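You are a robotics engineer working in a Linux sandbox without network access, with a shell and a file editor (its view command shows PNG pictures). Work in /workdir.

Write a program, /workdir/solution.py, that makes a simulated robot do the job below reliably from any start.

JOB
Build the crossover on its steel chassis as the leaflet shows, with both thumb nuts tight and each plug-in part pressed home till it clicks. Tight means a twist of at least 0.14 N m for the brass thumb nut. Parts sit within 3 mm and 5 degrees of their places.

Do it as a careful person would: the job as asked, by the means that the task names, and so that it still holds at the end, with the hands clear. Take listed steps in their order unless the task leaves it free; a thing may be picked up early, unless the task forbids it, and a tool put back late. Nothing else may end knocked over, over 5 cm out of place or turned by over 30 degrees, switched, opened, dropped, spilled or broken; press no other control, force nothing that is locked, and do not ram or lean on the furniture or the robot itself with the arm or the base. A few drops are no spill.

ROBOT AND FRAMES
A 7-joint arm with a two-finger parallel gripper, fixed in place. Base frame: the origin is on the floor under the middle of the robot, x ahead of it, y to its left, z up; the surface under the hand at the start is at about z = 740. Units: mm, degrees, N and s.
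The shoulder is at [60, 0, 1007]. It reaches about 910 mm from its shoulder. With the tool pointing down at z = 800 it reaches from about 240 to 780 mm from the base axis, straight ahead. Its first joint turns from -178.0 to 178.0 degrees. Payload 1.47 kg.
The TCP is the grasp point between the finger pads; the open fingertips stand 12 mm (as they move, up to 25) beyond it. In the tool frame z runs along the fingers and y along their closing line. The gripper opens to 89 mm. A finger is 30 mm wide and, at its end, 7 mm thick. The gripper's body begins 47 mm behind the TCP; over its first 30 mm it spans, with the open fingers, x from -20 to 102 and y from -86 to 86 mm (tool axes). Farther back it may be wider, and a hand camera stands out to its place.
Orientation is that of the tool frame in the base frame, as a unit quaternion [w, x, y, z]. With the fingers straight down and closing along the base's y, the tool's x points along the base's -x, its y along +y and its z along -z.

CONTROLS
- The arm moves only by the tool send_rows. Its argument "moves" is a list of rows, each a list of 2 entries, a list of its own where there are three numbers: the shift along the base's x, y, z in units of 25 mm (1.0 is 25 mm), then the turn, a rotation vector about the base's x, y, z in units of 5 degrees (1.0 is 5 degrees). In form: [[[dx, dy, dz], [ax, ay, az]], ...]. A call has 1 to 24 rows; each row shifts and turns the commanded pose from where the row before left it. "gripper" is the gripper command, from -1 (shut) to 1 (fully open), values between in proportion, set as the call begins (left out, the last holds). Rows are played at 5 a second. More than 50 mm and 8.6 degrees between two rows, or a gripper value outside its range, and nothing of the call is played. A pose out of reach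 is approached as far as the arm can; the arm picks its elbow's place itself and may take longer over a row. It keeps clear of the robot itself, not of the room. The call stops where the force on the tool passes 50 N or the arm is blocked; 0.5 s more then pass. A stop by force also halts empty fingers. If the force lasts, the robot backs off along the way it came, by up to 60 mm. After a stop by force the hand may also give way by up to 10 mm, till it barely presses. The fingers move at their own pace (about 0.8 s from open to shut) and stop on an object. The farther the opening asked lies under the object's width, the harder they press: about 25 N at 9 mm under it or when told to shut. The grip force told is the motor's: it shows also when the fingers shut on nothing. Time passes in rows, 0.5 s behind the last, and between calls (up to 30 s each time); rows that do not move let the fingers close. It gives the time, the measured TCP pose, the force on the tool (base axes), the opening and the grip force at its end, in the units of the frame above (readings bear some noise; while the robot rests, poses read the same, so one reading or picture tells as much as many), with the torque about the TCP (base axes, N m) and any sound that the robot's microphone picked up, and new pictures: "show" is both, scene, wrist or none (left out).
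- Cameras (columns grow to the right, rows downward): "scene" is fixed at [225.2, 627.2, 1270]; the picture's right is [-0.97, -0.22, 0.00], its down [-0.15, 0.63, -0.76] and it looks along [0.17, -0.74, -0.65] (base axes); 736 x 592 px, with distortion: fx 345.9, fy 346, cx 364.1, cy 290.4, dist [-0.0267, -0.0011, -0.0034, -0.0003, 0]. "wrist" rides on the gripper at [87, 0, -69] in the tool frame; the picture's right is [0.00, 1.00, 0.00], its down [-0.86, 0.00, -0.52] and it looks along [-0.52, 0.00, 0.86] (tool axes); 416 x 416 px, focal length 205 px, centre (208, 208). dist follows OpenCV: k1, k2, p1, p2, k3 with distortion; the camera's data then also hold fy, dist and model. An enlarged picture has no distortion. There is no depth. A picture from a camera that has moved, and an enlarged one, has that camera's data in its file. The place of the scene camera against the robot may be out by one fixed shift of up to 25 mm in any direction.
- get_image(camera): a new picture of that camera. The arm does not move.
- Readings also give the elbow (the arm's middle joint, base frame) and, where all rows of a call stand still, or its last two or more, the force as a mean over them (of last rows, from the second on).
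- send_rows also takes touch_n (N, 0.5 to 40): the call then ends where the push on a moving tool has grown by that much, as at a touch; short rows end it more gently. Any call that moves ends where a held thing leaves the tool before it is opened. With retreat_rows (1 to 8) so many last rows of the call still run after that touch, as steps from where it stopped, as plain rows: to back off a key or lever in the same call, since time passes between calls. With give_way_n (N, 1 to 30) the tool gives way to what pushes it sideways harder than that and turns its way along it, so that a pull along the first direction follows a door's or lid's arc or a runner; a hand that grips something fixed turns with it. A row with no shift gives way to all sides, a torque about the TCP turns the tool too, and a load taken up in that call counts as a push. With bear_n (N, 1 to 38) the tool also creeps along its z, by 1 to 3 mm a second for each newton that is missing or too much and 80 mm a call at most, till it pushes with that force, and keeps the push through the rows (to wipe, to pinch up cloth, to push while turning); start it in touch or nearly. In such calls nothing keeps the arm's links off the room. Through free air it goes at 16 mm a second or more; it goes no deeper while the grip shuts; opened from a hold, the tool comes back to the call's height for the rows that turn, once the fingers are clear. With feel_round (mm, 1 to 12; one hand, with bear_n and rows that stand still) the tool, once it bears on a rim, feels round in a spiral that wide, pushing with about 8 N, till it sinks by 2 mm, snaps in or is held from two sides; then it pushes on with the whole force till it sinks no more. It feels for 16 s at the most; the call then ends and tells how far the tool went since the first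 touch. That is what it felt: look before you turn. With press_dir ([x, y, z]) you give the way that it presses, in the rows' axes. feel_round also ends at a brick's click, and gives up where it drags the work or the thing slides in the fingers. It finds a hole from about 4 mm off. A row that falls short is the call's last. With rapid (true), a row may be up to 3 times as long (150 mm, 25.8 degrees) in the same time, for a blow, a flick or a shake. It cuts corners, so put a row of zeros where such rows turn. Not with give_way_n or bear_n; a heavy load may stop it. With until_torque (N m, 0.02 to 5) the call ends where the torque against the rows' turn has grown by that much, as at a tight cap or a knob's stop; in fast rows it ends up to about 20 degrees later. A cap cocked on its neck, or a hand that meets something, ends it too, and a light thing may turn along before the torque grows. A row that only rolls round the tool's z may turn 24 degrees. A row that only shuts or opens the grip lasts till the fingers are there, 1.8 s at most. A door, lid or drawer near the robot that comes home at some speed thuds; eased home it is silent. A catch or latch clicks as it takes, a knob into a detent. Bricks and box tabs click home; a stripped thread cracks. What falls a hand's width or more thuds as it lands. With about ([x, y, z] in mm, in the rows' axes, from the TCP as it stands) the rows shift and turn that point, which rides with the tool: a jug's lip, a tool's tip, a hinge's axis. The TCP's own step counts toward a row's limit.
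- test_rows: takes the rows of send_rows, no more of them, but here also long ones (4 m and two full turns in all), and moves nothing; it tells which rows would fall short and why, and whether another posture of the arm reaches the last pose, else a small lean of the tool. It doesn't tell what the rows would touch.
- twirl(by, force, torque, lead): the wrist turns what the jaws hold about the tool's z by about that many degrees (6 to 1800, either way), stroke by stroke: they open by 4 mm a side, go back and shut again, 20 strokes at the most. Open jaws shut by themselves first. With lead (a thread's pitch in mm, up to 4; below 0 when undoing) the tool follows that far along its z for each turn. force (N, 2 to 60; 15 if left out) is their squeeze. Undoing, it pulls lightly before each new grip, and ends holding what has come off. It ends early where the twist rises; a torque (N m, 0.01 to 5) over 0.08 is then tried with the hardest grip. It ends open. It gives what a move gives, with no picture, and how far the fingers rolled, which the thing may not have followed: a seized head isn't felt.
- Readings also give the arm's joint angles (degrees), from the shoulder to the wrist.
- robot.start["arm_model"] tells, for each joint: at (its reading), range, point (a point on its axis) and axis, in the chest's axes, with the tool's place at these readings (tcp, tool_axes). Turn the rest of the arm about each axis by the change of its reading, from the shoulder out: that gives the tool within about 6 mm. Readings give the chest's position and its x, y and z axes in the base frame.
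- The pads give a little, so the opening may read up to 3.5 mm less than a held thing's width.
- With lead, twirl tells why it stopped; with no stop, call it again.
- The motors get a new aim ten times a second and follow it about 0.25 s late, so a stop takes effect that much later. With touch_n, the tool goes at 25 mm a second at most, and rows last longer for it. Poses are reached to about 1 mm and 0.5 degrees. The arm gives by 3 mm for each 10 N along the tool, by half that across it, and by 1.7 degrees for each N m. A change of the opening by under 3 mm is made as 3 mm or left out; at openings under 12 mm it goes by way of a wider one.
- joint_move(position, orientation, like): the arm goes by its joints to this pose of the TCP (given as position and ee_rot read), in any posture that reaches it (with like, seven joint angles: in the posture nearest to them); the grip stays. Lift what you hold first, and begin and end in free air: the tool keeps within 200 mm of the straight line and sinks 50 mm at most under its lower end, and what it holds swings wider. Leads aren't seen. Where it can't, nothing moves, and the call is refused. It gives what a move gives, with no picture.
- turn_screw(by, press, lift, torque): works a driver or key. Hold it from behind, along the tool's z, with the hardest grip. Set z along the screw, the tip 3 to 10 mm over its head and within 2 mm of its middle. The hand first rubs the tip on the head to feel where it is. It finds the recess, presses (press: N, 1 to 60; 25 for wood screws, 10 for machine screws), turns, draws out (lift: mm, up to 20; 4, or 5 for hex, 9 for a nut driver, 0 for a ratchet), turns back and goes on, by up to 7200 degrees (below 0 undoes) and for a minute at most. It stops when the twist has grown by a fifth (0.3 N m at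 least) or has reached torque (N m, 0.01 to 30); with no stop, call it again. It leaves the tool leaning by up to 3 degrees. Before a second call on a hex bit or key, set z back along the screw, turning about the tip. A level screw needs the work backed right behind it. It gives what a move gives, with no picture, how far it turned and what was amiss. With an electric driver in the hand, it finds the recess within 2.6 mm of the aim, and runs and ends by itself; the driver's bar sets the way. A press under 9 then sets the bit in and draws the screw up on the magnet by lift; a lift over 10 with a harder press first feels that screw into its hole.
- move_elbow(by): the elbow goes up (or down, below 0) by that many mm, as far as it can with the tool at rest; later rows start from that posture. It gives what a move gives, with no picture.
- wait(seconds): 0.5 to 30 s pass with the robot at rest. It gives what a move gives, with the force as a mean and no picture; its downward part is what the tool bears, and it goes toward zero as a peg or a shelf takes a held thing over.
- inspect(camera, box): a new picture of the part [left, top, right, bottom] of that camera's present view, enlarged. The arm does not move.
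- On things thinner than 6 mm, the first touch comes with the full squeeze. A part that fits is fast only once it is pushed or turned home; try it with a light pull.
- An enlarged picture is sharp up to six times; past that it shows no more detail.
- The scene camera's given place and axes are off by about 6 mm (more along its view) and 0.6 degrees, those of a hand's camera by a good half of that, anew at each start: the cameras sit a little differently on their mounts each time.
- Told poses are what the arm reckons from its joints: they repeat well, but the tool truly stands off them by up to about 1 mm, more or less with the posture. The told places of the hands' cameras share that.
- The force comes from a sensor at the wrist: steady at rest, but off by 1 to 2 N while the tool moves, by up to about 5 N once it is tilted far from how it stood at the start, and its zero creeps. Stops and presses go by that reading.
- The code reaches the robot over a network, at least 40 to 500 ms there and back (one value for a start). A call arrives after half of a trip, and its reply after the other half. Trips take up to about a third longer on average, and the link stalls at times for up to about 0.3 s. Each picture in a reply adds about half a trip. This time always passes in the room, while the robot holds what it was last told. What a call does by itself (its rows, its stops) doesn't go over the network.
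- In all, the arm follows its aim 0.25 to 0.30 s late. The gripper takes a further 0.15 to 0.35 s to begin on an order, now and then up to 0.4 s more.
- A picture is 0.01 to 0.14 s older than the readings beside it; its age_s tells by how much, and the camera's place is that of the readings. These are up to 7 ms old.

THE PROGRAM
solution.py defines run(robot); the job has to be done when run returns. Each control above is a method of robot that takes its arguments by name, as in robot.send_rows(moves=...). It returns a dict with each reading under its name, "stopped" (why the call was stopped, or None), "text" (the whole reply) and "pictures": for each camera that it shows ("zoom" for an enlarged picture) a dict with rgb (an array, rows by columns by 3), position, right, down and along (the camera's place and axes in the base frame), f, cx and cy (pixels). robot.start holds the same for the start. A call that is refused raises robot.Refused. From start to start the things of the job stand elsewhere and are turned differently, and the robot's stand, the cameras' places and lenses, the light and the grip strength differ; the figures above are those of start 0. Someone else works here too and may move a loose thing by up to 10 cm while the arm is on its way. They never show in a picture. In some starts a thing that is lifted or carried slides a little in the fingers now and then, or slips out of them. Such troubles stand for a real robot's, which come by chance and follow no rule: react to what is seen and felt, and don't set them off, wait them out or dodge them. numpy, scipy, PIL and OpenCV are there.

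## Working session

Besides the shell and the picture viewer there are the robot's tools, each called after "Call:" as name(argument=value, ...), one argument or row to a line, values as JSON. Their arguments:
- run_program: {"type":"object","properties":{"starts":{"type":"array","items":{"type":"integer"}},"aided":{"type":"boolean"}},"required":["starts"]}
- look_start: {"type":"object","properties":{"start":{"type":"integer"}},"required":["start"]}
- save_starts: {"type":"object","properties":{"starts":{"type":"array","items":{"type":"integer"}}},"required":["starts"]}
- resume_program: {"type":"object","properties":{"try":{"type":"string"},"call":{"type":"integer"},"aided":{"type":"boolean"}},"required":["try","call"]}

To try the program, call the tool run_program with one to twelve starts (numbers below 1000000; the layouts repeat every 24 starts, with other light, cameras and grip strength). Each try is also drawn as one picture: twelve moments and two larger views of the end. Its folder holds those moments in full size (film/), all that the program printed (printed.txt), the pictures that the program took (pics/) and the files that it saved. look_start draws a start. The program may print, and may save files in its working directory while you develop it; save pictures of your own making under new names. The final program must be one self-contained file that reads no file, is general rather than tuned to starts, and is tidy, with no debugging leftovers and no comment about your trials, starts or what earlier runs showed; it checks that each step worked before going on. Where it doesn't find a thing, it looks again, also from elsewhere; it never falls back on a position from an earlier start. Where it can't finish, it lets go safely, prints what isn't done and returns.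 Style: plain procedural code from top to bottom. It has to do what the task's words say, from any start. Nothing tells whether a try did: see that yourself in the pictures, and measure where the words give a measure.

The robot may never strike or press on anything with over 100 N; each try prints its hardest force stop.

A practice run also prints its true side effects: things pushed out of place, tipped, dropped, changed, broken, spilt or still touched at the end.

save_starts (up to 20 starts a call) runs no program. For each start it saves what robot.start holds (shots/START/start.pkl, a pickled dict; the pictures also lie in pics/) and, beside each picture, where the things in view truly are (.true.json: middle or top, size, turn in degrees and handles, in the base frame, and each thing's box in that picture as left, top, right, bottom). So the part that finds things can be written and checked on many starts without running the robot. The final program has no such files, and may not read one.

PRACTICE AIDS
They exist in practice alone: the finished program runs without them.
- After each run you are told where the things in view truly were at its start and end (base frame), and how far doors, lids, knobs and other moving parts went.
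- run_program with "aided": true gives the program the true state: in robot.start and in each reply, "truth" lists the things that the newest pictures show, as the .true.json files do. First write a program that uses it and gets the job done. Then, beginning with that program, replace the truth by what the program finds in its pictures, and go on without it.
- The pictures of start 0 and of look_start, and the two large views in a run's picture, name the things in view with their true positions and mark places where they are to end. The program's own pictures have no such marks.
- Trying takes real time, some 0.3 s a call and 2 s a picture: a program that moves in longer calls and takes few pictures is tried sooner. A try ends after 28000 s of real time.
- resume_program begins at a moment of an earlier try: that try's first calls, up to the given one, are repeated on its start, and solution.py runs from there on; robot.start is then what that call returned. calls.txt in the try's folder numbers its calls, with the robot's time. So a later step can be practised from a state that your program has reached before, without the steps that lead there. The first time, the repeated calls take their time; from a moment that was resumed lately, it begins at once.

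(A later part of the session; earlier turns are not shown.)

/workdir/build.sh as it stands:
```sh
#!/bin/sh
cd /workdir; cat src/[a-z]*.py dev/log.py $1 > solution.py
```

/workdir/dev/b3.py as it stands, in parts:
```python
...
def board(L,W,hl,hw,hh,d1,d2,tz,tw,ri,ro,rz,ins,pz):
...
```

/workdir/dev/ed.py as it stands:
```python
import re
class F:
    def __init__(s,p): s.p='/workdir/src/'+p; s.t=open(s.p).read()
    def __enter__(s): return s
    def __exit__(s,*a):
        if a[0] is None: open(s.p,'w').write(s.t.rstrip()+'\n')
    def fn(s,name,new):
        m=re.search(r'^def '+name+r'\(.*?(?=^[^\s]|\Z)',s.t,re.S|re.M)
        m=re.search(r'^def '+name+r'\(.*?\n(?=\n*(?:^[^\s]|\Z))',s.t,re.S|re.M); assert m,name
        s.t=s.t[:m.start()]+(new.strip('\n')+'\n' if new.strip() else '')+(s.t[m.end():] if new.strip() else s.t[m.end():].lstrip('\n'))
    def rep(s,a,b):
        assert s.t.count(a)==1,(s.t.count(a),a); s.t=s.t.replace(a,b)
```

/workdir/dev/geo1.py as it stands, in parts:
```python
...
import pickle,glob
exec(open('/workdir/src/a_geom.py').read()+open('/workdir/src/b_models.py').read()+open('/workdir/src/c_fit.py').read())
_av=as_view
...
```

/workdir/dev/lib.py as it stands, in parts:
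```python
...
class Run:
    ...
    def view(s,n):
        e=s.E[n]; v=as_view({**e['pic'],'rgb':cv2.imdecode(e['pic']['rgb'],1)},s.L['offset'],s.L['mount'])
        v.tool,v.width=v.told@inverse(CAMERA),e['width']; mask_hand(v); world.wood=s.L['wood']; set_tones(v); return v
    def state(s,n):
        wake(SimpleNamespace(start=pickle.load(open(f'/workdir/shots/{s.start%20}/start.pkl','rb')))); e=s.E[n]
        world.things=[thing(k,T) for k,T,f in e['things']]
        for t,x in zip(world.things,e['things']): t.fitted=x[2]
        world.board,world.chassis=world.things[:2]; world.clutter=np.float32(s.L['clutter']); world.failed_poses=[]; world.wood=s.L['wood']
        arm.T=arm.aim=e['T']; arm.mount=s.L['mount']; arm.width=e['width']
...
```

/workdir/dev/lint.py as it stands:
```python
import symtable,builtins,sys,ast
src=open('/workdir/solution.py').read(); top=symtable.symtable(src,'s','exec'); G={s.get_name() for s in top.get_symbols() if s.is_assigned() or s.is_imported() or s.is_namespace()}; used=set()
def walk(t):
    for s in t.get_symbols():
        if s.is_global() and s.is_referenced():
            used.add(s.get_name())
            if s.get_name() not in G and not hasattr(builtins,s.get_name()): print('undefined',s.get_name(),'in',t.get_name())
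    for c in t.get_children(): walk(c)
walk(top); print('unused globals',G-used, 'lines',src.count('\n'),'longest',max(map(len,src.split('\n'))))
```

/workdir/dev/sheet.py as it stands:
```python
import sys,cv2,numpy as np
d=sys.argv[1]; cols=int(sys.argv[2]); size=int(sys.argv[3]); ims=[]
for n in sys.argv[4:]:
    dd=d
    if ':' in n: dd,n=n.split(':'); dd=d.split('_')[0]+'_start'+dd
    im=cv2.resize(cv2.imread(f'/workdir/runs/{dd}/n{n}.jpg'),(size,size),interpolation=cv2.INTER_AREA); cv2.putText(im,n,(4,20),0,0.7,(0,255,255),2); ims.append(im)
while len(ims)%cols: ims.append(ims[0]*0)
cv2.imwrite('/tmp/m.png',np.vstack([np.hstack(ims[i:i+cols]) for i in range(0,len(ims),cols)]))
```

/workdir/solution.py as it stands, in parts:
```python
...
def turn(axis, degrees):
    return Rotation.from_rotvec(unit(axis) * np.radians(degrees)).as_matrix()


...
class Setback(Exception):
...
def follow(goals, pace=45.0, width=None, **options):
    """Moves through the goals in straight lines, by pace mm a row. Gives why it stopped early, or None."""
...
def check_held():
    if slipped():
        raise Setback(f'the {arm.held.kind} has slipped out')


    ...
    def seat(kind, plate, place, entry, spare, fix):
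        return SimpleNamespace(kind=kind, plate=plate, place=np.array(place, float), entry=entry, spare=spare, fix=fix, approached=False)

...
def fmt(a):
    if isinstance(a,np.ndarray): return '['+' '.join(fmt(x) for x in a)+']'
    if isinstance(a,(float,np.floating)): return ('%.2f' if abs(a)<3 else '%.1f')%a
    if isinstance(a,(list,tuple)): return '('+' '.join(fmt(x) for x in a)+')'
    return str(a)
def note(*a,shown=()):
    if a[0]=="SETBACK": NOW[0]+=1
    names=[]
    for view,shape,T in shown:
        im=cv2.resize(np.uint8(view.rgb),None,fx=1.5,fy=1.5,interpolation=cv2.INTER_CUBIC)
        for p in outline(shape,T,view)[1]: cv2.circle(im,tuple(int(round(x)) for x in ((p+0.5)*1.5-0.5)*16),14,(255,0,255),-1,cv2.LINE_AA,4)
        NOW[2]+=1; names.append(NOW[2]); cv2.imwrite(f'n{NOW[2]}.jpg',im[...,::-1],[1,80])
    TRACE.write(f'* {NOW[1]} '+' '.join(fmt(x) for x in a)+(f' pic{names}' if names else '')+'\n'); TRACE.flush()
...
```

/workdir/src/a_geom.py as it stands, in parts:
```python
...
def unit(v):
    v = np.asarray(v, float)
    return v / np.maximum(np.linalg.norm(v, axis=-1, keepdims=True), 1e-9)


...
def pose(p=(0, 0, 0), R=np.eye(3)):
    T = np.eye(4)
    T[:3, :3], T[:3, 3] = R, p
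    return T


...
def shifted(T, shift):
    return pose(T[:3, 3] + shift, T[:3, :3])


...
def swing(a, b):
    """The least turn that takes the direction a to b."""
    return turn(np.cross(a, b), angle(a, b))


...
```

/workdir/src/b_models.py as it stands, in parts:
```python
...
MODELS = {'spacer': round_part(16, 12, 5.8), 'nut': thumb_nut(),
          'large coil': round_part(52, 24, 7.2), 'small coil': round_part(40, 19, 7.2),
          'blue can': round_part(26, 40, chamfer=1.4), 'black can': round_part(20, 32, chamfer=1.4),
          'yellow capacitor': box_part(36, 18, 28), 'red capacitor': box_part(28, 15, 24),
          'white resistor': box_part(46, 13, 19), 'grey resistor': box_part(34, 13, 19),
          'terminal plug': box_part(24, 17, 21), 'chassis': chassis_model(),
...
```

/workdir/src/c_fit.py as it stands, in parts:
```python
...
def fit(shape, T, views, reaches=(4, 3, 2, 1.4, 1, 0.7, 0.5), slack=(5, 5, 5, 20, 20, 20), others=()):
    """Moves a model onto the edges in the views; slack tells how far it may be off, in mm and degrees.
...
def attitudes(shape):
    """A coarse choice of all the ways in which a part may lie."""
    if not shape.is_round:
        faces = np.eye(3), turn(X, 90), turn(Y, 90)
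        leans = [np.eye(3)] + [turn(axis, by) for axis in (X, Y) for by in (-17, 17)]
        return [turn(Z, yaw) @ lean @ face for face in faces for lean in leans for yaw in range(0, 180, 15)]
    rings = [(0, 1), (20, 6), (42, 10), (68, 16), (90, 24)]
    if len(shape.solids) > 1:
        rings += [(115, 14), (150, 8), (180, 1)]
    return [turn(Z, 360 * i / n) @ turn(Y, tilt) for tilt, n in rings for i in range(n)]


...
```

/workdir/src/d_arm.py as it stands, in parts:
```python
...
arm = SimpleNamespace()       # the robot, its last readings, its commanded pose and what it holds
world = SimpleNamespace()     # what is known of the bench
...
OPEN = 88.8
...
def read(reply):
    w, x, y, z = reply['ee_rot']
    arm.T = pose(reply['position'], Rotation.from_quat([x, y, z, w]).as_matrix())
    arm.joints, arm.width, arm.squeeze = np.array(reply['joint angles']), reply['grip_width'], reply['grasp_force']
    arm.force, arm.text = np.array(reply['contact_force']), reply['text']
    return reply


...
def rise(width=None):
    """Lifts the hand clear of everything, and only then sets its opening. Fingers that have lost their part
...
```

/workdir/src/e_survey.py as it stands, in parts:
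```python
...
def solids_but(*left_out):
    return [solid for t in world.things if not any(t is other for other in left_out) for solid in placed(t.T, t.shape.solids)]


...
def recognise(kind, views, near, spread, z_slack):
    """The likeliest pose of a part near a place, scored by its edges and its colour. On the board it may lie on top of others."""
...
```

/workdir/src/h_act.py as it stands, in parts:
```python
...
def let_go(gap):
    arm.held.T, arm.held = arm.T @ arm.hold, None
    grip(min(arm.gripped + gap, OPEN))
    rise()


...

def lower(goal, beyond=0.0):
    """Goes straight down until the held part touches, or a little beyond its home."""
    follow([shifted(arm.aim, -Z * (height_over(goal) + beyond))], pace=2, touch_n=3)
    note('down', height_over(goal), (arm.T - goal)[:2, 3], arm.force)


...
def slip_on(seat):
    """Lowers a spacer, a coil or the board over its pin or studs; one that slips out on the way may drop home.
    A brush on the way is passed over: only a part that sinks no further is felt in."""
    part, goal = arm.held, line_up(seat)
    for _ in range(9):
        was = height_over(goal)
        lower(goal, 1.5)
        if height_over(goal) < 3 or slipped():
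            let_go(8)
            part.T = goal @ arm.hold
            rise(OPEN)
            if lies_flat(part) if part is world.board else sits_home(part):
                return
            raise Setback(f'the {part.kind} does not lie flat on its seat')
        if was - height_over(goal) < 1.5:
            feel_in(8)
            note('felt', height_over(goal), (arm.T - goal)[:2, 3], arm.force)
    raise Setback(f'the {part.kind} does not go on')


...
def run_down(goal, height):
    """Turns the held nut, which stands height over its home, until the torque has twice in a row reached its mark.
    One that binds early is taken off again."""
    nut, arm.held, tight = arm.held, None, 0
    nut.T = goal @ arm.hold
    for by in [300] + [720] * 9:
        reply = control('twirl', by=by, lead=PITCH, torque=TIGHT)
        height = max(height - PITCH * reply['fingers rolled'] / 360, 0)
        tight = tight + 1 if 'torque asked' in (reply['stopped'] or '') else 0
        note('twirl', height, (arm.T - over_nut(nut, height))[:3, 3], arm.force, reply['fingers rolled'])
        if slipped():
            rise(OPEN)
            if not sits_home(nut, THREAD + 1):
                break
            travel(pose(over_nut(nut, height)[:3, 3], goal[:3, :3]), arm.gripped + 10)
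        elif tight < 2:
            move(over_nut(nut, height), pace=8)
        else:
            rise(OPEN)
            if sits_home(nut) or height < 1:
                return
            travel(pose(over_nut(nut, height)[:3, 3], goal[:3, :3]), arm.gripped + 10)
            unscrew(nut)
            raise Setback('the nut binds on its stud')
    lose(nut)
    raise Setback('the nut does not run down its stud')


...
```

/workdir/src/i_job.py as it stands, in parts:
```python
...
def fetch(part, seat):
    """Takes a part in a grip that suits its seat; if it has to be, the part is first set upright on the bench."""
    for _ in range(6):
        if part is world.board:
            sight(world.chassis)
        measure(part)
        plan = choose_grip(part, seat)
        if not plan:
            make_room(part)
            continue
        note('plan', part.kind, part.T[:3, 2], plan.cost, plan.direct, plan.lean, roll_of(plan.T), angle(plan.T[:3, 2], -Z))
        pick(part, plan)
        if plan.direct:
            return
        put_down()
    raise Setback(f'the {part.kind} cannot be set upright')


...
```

```bash
cd /workdir && for s in 125:"does not lie flat" 127:"does not go on"; do f=runs/023_start${s%%:*}/trace.txt; grep '^\*' $f | grep -B16 -A12 "${s#*:}" | grep -v " plan \| hover \| examine " | cut -c1-125; echo; done; grep '^\*' runs/023_start124/trace.txt | grep "found\|blue can" | cut -c1-420
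```

```text
* 285 grip board -0.20 [0.04 1.07 1.22]
* 291 hold board 0.67 [-1.75 0.05 -0.42] [-0.01 -0.42 0.01] pic[70]
* 293 down 0.63 [-0.01 0.09] [-0.50 0.60 -1.90]
* 300 sight board 0.59 0.59 0.20 [569.7 132.0 766.6] [-0.96 -0.35 0.12] -153.5 [0.01 0.00 1.00] pic[71, 72]
* 310 grip large coil -0.90 [-0.01 -0.22 -0.11]
* 316 hold large coil 0.79 [1.14 -0.00 -0.92] [-0.01 -0.33 -0.00] pic[76]
* 317 plate board 0.41 [-1.14 -0.33 0.90] pic[77, 78]
* 322 down 32.7 [0.17 -0.55] [0.10 0.80 -2.10]
* 323 down 32.7 [0.37 -0.55] [0.00 0.80 -2.20]
* 324 felt 0.27 [3.1 2.15] [-0.10 0.90 -2.20]
* 325 down 0.27 [3.4 2.05] [-0.20 0.80 -2.20]
* 329 home large coil 0.31 [-0.06 0.44 -2.59] 0.07 pic[79]
* 333 home large coil 0.22 [0.95 0.93 -0.40] 0.86 pic[80, 81]
* 333 SETBACK the large coil does not lie flat on its seat
* 337 seat large coil 0.23 0.75 [1.11 0.55 -0.03] 3.3 pic[82, 83]
* 347 grip large coil -0.50 [-0.51 0.45 0.09]
* 353 hold large coil 0.80 [0.94 0.02 -0.64] [0.00 -0.38 -0.00] pic[87]
* 354 plate board 0.40 [-0.16 0.09 0.53] pic[88, 89]
* 356 down 32.8 [0.21 -0.43] [0.00 0.70 -2.10]
* 357 down 32.8 [0.41 -0.43] [0.10 0.70 -2.10]
* 358 felt 0.68 [2.71 1.47] [-0.20 0.50 -1.90]
* 359 down 0.68 [3.2 1.67] [0.20 0.70 -2.10]
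* 363 home large coil 0.31 [-0.01 0.38 -2.30] 0.09 pic[90]

* 501 down 31.9 [0.24 -0.05] [-0.10 0.10 -1.80]
* 502 felt 23.2 [-2.56 4.4] [0.20 -0.30 0.20]
* 503 down 23.2 [-2.46 4.4] [0.90 0.20 -1.40]
* 504 felt 22.8 [-2.96 4.0] [0.80 0.30 -1.00]
* 505 down 22.9 [-2.86 4.0] [0.60 0.40 -1.90]
* 506 felt 22.8 [-3.5 3.8] [1.40 0.40 -1.90]
* 507 down 22.9 [-3.4 3.8] [0.90 0.10 -2.00]
* 508 felt 22.7 [-4.0 3.5] [0.90 0.00 -1.50]
* 509 down 22.8 [-3.9 3.5] [0.90 0.10 -2.00]
* 510 felt 22.5 [-4.5 2.85] [1.00 0.10 -1.70]
* 511 down 22.5 [-4.4 2.95] [0.80 0.00 -2.00]
* 512 felt 22.2 [-4.1 2.95] [0.30 -0.50 0.00]
* 513 down 22.2 [-4.1 2.95] [1.10 0.20 -1.60]
* 514 felt 22.0 [-4.8 2.55] [1.10 0.40 -1.80]
* 515 down 22.1 [-4.7 2.55] [0.50 -0.10 -1.90]
* 516 felt 21.2 [-5.2 2.45] [1.00 0.30 -1.40]
* 516 SETBACK the large coil does not go on
* 521 put large coil [419.7 331.9 757.9] 5.7
* 528 sight board 0.68 0.68 0.25 [621.0 173.8 768.3] [-0.89 0.52 0.69] -76.3 [-0.00 -0.00 1.00] pic[120, 121]
* 532 seat large coil 0.15 0.06 [0.36 0.38 4.5] 4.6 pic[122, 123]
* 542 grip large coil -1.20 [0.17 -0.66 0.29]
* 548 hold large coil 0.77 [-0.07 -0.03 -0.46] [0.01 0.68 0.00] pic[127]
* 549 plate board 0.71 [-0.01 -0.15 -0.01] pic[128, 129]
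* 554 down 31.2 [-0.38 -0.43] [-0.50 0.10 -1.70]
* 555 down 31.4 [-0.18 -0.53] [-0.10 -0.20 -1.80]
* 556 felt 0.26 [-0.78 -0.53] [0.10 0.50 -1.60]

* 68 examine blue can 0.28 [803.9 -163.5 754.1] [0.97 0.24 -0.07] 0.31 pic[17, 18]
* 68 found ((board 0.25) (chassis 0.36) (parts mat 0.36) (board rest 0.11) (large coil 0.51) (spacer 0.49) (nut 0.48) (nut 0.47) (yellow capacitor 0.59) (spacer 0.59) (white resistor 0.35) (spacer 0.45) (terminal plug 0.49) (small coil 0.57) (red capacitor 0.56) (grey resistor 0.45) (black can 0.36) (blue can 0.28)) {'spacer': 1}
* 89 refused 2 [39.3 25.1 -0.80 108.3 75.9 21.5 -96.4] [37.4 7.7 0.00 158.4 -10.4 -31.3 3.5] joint_move was refused: it found no way there; nothing moved
* 389 refused 2 [-10.4 58.9 -1.60 47.1 -29.6 64.2 89.9] [25.5 7.7 0.00 139.5 87.2 46.3 -137.5] joint_move was refused: it found no way there; nothing moved
* 433 examine blue can 0.20 [801.0 -163.2 759.7] [-0.88 -0.26 0.41] 0.22 pic[104, 105]
* 433 SETBACK the blue can is not where it was
* 441 examine blue can 0.17 [801.0 -162.9 759.9] [-0.88 -0.25 0.41] 0.19 pic[106, 107]
* 470 examine blue can 0.24 [803.8 -163.4 753.6] [0.97 0.23 -0.09] 0.26 pic[108, 109]
* 474 examine blue can 0.18 [591.5 195.1 789.6] [-0.14 0.30 0.94] 0.25 pic[110, 111]
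* 474 SETBACK no blue can is to be seen
* 503 examine blue can 0.27 [803.6 -163.3 753.6] [-0.97 -0.23 0.09] 0.31 pic[112, 113]
* 507 examine blue can 0.21 [801.0 -163.0 759.5] [-0.88 -0.25 0.40] 0.23 pic[114, 115]
* 507 SETBACK the blue can is not where it was
* 515 examine blue can 0.23 [801.1 -163.0 759.6] [-0.89 -0.24 0.40] 0.25 pic[116, 117]
* 519 examine blue can 0.18 [801.3 -163.3 759.7] [-0.87 -0.26 0.43] 0.19 pic[118, 119]
* 519 SETBACK the blue can is not where it was
* 527 examine blue can 0.21 [801.2 -163.0 759.9] [-0.88 -0.24 0.41] 0.23 pic[120, 121]
* 556 examine blue can 0.31 [803.8 -163.2 753.6] [-0.97 -0.23 0.09] 0.35 pic[122, 123]
* 560 examine blue can 0.21 [800.9 -163.2 759.3] [-0.90 -0.24 0.37] 0.23 pic[124, 125]
* 560 plan blue can [-0.90 -0.24 0.37] 15.5 False -23.3 28.0 45.0
* 564 hover blue can 0.39 [0.27 0.56 -0.00] pic[126]
* 566 grip blue can -0.50 [-0.52 -0.70 -0.84]
* 573 put blue can [419.8 319.8 763.7] 3.7
* 580 examine blue can 0.43 [421.0 320.6 760.1] [0.00 0.00 1.00] 0.70 pic[127, 128]
* 580 plan blue can [0.00 0.00 1.00] 1.97 True 0 -2.82 0.00
* 584 hover blue can 0.56 [0.06 -0.03 -0.00] pic[129]
* 586 grip blue can -0.50 [-0.14 -0.09 -0.45]
* 593 hold blue can 0.63 [-0.41 0.04 -0.24] [-0.00 -1.05 -0.00] pic[130]
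* 602 home blue can 0.56 [0.03 0.07 -0.01] 0.15 pic[133]
* 633 refused 2 [-13.3 0.20 -1.30 134.1 -17.4 56.0 -47.7] [9.2 13.7 0.00 129.0 -54.6 81.2 146.0] joint_move was refused: it found no way there; nothing moved
* 681 refused 2 [-12.5 15.8 -2.70 123.0 55.8 22.9 96.5] [21.4 3.0 0.00 141.3 85.0 51.6 -136.2] joint_move was refused: it found no way there; nothing moved
```

```bash
cd /workdir && grep -h "calib" runs/023_start12[457]/trace.txt; grep '^\*' runs/023_start127/trace.txt | grep -B6 "^\* 501 down" | cut -c1-120; python3 dev/sheet.py 023_start124 3 420 104 105 122 123 && cp /tmp/m.png /tmp/m1.png && python3 dev/sheet.py 023_start125 3 420 76 77 78 79 80 81 && python3 -c "
import cv2,numpy as np
a=cv2.imread('/tmp/m1.png');b=cv2.imread('/tmp/m.png');cv2.imwrite('/tmp/m.png',np.vstack([a[:420],b]))"
```

```text
* 10 calib 0.71 [0.52 -2.40 6.8]
* 10 calib 0.91 [-4.1 -2.10 0.52]
* 10 calib 0.76 [-0.15 0.77 4.0]
* 482 plan large coil [0.00 0.00 1.00] 2.15 True 0 -2.76 0.00
* 486 hover large coil 0.79 [-0.29 0.02 0.00] pic[116]
* 488 grip large coil -0.90 [-0.55 0.20 -0.01]
* 494 hold large coil 0.78 [-0.17 -0.04 -0.55] [0.01 0.50 0.00] pic[117]
* 495 plate board 0.71 [-0.01 -0.05 0.10] pic[118, 119]
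* 500 down 31.7 [0.14 -0.05] [0.00 -0.10 -1.40]
* 501 down 31.9 [0.24 -0.05] [-0.10 0.10 -1.80]
```

View /tmp/m.png

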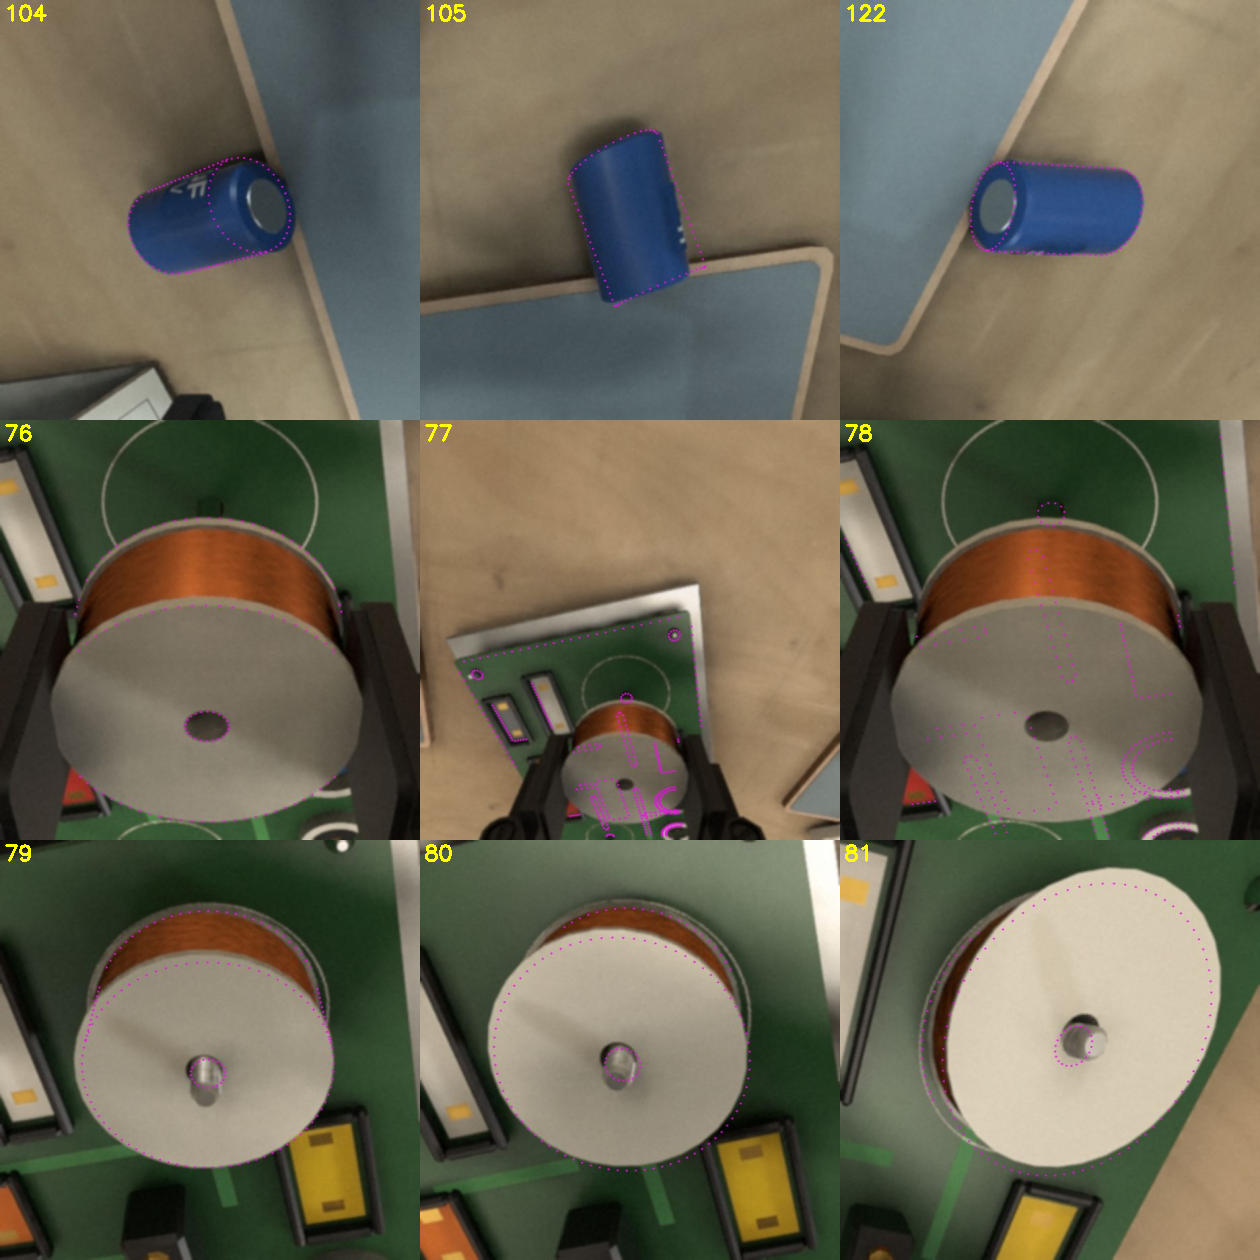

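```bash
cd /workdir && grep '^\*' runs/023_start125/trace.txt | grep " sight \| plate \| felt \| pressed " | cut -c1-110; cat > /tmp/t3.py <<'EOF'
exec(open('/workdir/dev/lib.py').read())
R=Run('023_start124'); sh=MODELS['blue can']
for ns in ((66,68),(431,433),(554,556)):
    R.state(ns[0]); v2=[R.view(n) for n in ns]
    T=pose((802,-162.5,757),swing(Z,unit([-0.95,-0.24,0.2])))
    for vs in (v2,v2[:1],v2[1:]):
        f=fit(sh,T,vs,(3,2.5,2,1.5,1.2,1,.7,.5,.5),(3,3,1,20,20,20)); print(ns,len(vs),round(f[1],2),f[0][:3,3],f[0][:3,2])
R=Run('023_start125'); R.state(300); v2=[R.view(n) for n in sorted(R.E) if 296<n<=300][-2:]
for dx in (0,2,4):
    f=fit(world.board.shape,shifted(world.board.T,dx*X),v2,(3,2,1.4,1,.8,.8),(9,9,5,5,5,9),solids_but(world.board)); print(f[1],f[0][:3,3],f[0][:3,2])
    for v in v2:
        g=fit(world.board.shape,f[0],[v],(3,2,1.4,1,.8,.8),(9,9,.1,.05,.05,9),solids_but(world.board)); print('   ',g[1],g[0][:3,3],v.T[:3,3])
EOF
OMP_NUM_THREADS=1 python3 /tmp/t3.py
```

```text
* 60 sight chassis 0.36 0.36 0.19 [570.0 132.8 751.1] [1.30 -0.21 0.63] -153.4 [0.00 0.00 1.00] pic[13, 14]
* 64 sight board 0.52 0.52 0.17 [733.2 418.3 763.6] [1.95 -0.60 0.43] 1.26 [0.01 0.01 1.00] pic[15, 16]
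* 82 plate chassis 0.60 [1.62 1.02 0.19] pic[21, 22]
* 109 plate chassis 0.56 [-1.16 -1.11 0.11] pic[28, 29]
* 133 plate chassis 0.06 [-2.24 -2.99 0.06] pic[35, 36]
* 145 sight chassis 0.10 0.10 0.12 [554.9 125.8 750.7] [9.8 -5.0 0.20] -153.3 [0.00 0.00 1.00] pic[37, 38]
* 171 sight chassis 0.40 0.39 0.22 [570.7 132.1 750.5] [1.89 -0.85 0.07] -153.5 [0.00 0.00 1.00] pic[39, 40]
* 193 plate chassis 0.55 [-0.46 0.75 0.09] pic[47, 48]
* 238 plate chassis 0.51 [1.71 0.62 0.06] pic[57, 58]
* 251 sight chassis 0.52 0.52 0.26 [572.3 133.2 750.5] [0.13 0.16 -0.01] -153.5 [-0.00 -0.00 1.00] pic[60, 61]
* 255 sight board 0.52 0.52 0.16 [733.4 418.0 764.5] [0.18 -0.35 0.93] 1.20 [0.00 0.00 1.00] pic[62, 63]
* 275 sight chassis 0.44 0.44 0.24 [570.7 132.4 750.8] [-1.55 -0.80 0.32] -153.4 [-0.00 0.00 1.00] pic[65, 66]
* 279 sight board 0.59 0.59 0.21 [420.4 368.4 743.6] [0.08 0.57 -0.41] 90.1 [0.00 0.01 1.00] pic[67, 68]
* 300 sight board 0.59 0.59 0.20 [569.7 132.0 766.6] [-0.96 -0.35 0.12] -153.5 [0.01 0.00 1.00] pic[71, 72]
* 317 plate board 0.41 [-1.14 -0.33 0.90] pic[77, 78]
* 324 felt 0.27 [3.1 2.15] [-0.10 0.90 -2.20]
* 354 plate board 0.40 [-0.16 0.09 0.53] pic[88, 89]
* 358 felt 0.68 [2.71 1.47] [-0.20 0.50 -1.90]
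* 429 plate board 0.59 [1.67 0.38 0.55] pic[105, 106]
* 473 plate board 0.50 [-0.02 -0.07 0.93] pic[115, 116]
* 576 plate board 0.61 [0.24 -0.27 0.37] pic[133, 134]
* 634 plate board 0.63 [-0.29 0.33 0.65] pic[143, 144]
* 640 pressed True 0.40 [-0.34 -0.63] [0.60 0.80 0.00]
* 695 sight board 0.53 0.52 0.16 [569.4 132.4 767.2] [-0.75 -0.29 0.70] -153.6 [0.00 0.00 1.00] pic[153, 154]
* 713 plate board 0.67 [0.99 -0.41 0.21] pic[159, 160]
* 719 pressed True -1.66 [-0.94 -2.36] [0.40 0.60 0.30]
* 763 plate board 0.51 [-0.31 0.44 0.67] pic[169, 170]
* 769 pressed True 0.53 [0.15 -0.72] [3.9 1.60 -2.30]
* 813 plate board 0.53 [-0.19 -0.44 0.52] pic[179, 180]
* 816 pressed True 0.19 [-0.26 -0.90] [1.40 0.80 -1.20]
* 860 plate board 0.60 [0.47 -0.14 0.49] pic[189, 190]
* 865 pressed True 2.88 [1.84 0.69] [1.60 1.00 -0.30]
* 910 plate board 0.47 [-0.00 -0.30 0.00] pic[199, 200]
* 913 pressed True 0.62 [-0.37 -0.26] [3.2 1.70 -1.10]
* 961 plate board 0.49 [-0.53 0.40 0.71] pic[211, 212]
* 967 pressed True 0.71 [-0.22 -0.52] [2.50 1.60 -0.90]
(66, 68) 2 0.26 [ 801.99 -162.65  758.14] [-0.96 -0.19  0.2 ]
(66, 68) 1 0.42 [ 803.05 -162.62  756.84] [-0.96 -0.19  0.2 ]
(66, 68) 1 0.45 [ 801.58 -163.23  756.98] [-0.96 -0.19  0.2 ]
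(431, 433) 2 0.39 [ 800.9  -162.37  757.51] [-0.95 -0.19  0.26]
(431, 433) 1 0.52 [ 801.38 -161.92  756.64] [-0.95 -0.19  0.27]
(431, 433) 1 0.37 [ 801.15 -162.69  757.07] [-0.96 -0.18  0.22]
(554, 556) 2 0.38 [ 801.57 -162.61  757.61] [-0.96 -0.19  0.21]
(554, 556) 1 0.42 [ 802.27 -162.6   756.67] [-0.96 -0.19  0.21]
(554, 556) 1 0.43 [ 801.54 -162.83  756.96] [-0.96 -0.19  0.2 ]
0.5706770571709147 [569.76 132.02 766.59] [0.01 0.   1.  ]
    0.5521481670618202 [569.65 132.04 766.61] [616.74 175.77 977.02]
    0.6120565102168867 [569.84 131.97 766.52] [519.75 131.8  978.85]
0.33001412075950154 [572.71 133.4  766.62] [ 0.01 -0.01  1.  ]
    0.35184140499661987 [572.69 133.47 766.64] [616.74 175.77 977.02]
    0.32977031444718014 [572.95 133.44 766.57] [519.75 131.8  978.85]
0.2509495782220272 [573.91 133.91 768.54] [-0.01  0.01  1.  ]
    0.29542123578251994 [573.84 134.15 768.5 ] [616.74 175.77 977.02]
    0.22111052118452482 [573.71 133.82 768.53] [519.75 131.8  978.85]
```

```bash
cd /workdir && cat > /tmp/e4.py <<'EOF'
import sys; sys.path.insert(0,'/workdir/dev')
from ed import F
with F('c_fit.py') as f:
    f.rep("(68, 16), (90, 24)]","(66, 16), (79, 20), (90, 24)]")
with F('h_act.py') as f:
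    f.rep('''def lower(goal''','''def home_below(goal):
    """The held part's home, taken straight under where it has found its way in."""
    home = goal @ arm.hold
    return shifted(home, (arm.T @ arm.hold - home)[:3, 3] * (1, 1, 0))


def lower(goal''')
    f.rep('''            let_go(8)
            part.T = goal @ arm.hold
            rise(OPEN)
            if lies_flat''','''            home = goal @ arm.hold if part is world.board else home_below(goal)
            let_go(8)
            part.T = home
            rise(OPEN)
            if lies_flat''')
    f.rep("    for _ in range(9):\n        was","    for _ in range(6):\n        was")
    f.rep("    nut.T = goal @ arm.hold\n","    nut.T = home_below(goal)\n")
EOF
python3 /tmp/e4.py && ./build.sh && python3 dev/lint.py; cat > /tmp/t4.py <<'EOF'
exec(open('/workdir/dev/lib.py').read())
R=Run('023_start124')
for ns in ((66,68),(431,433),(439,441),(505,507),(554,556),(558,560)):
    R.state(ns[0]); v2=[R.view(n) for n in ns]; s=recognise('blue can',v2,np.array([803,-163,755.]),13.5,1.0); print(round(s.support,2),s.T[:3,3],s.T[:3,2])
EOF
OMP_NUM_THREADS=1 python3 /tmp/t4.py; grep -h "cpu" runs/023_*/trace.txt | tr '\n' ' '
```

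```text
unused globals set() lines 2034 longest 284
0.33 [ 802.63 -163.05  756.68] [-0.97 -0.22  0.12]
0.32 [ 801.08 -162.43  756.76] [-0.95 -0.21  0.22]
0.39 [ 800.88 -162.28  756.8 ] [-0.95 -0.2   0.22]
0.27 [ 801.16 -162.33  756.61] [-0.95 -0.21  0.22]
0.35 [ 803.81 -163.23  753.46] [-0.97 -0.23  0.07]
0.38 [ 800.97 -162.43  756.89] [-0.95 -0.2   0.23]
* 939 cpu 133.5 * 972 cpu 117.3 * 705 cpu 92.7 * 1119 cpu 130.6 * 913 cpu 103.0 * 723 cpu 121.4 * 976 cpu 112.9 * 851 cpu 109.6 * 878 cpu 100.6 * 829 cpu 120.0 * 763 cpu 86.2 * 848 cpu 83.0 
```

```bash
cd /workdir && cat > dev/inject5.py <<'EOF'

import random
rnd=random.SystemRandom(); WHEN=rnd.choice([1,2,0,0]); COUNT=[0]
_lu=line_up
def line_up(seat):
    goal=_lu(seat)
    if seat.kind=='nut':
        COUNT[0]+=1
        if COUNT[0]==WHEN:
            s=turn(Z,rnd.uniform(0,360))@X*rnd.uniform(4,11); note('INJECT topple',s); print('practice topple',fmt(s))
            follow([shifted(arm.aim,s)]); follow([arm.aim],width=arm.gripped+12); follow([shifted(arm.aim,25*Z)]); follow([arm.aim],width=0); check_held()
    return goal
EOF
./build.sh dev/inject5.py && python3 -m py_compile solution.py
```

```text
(no output)
```

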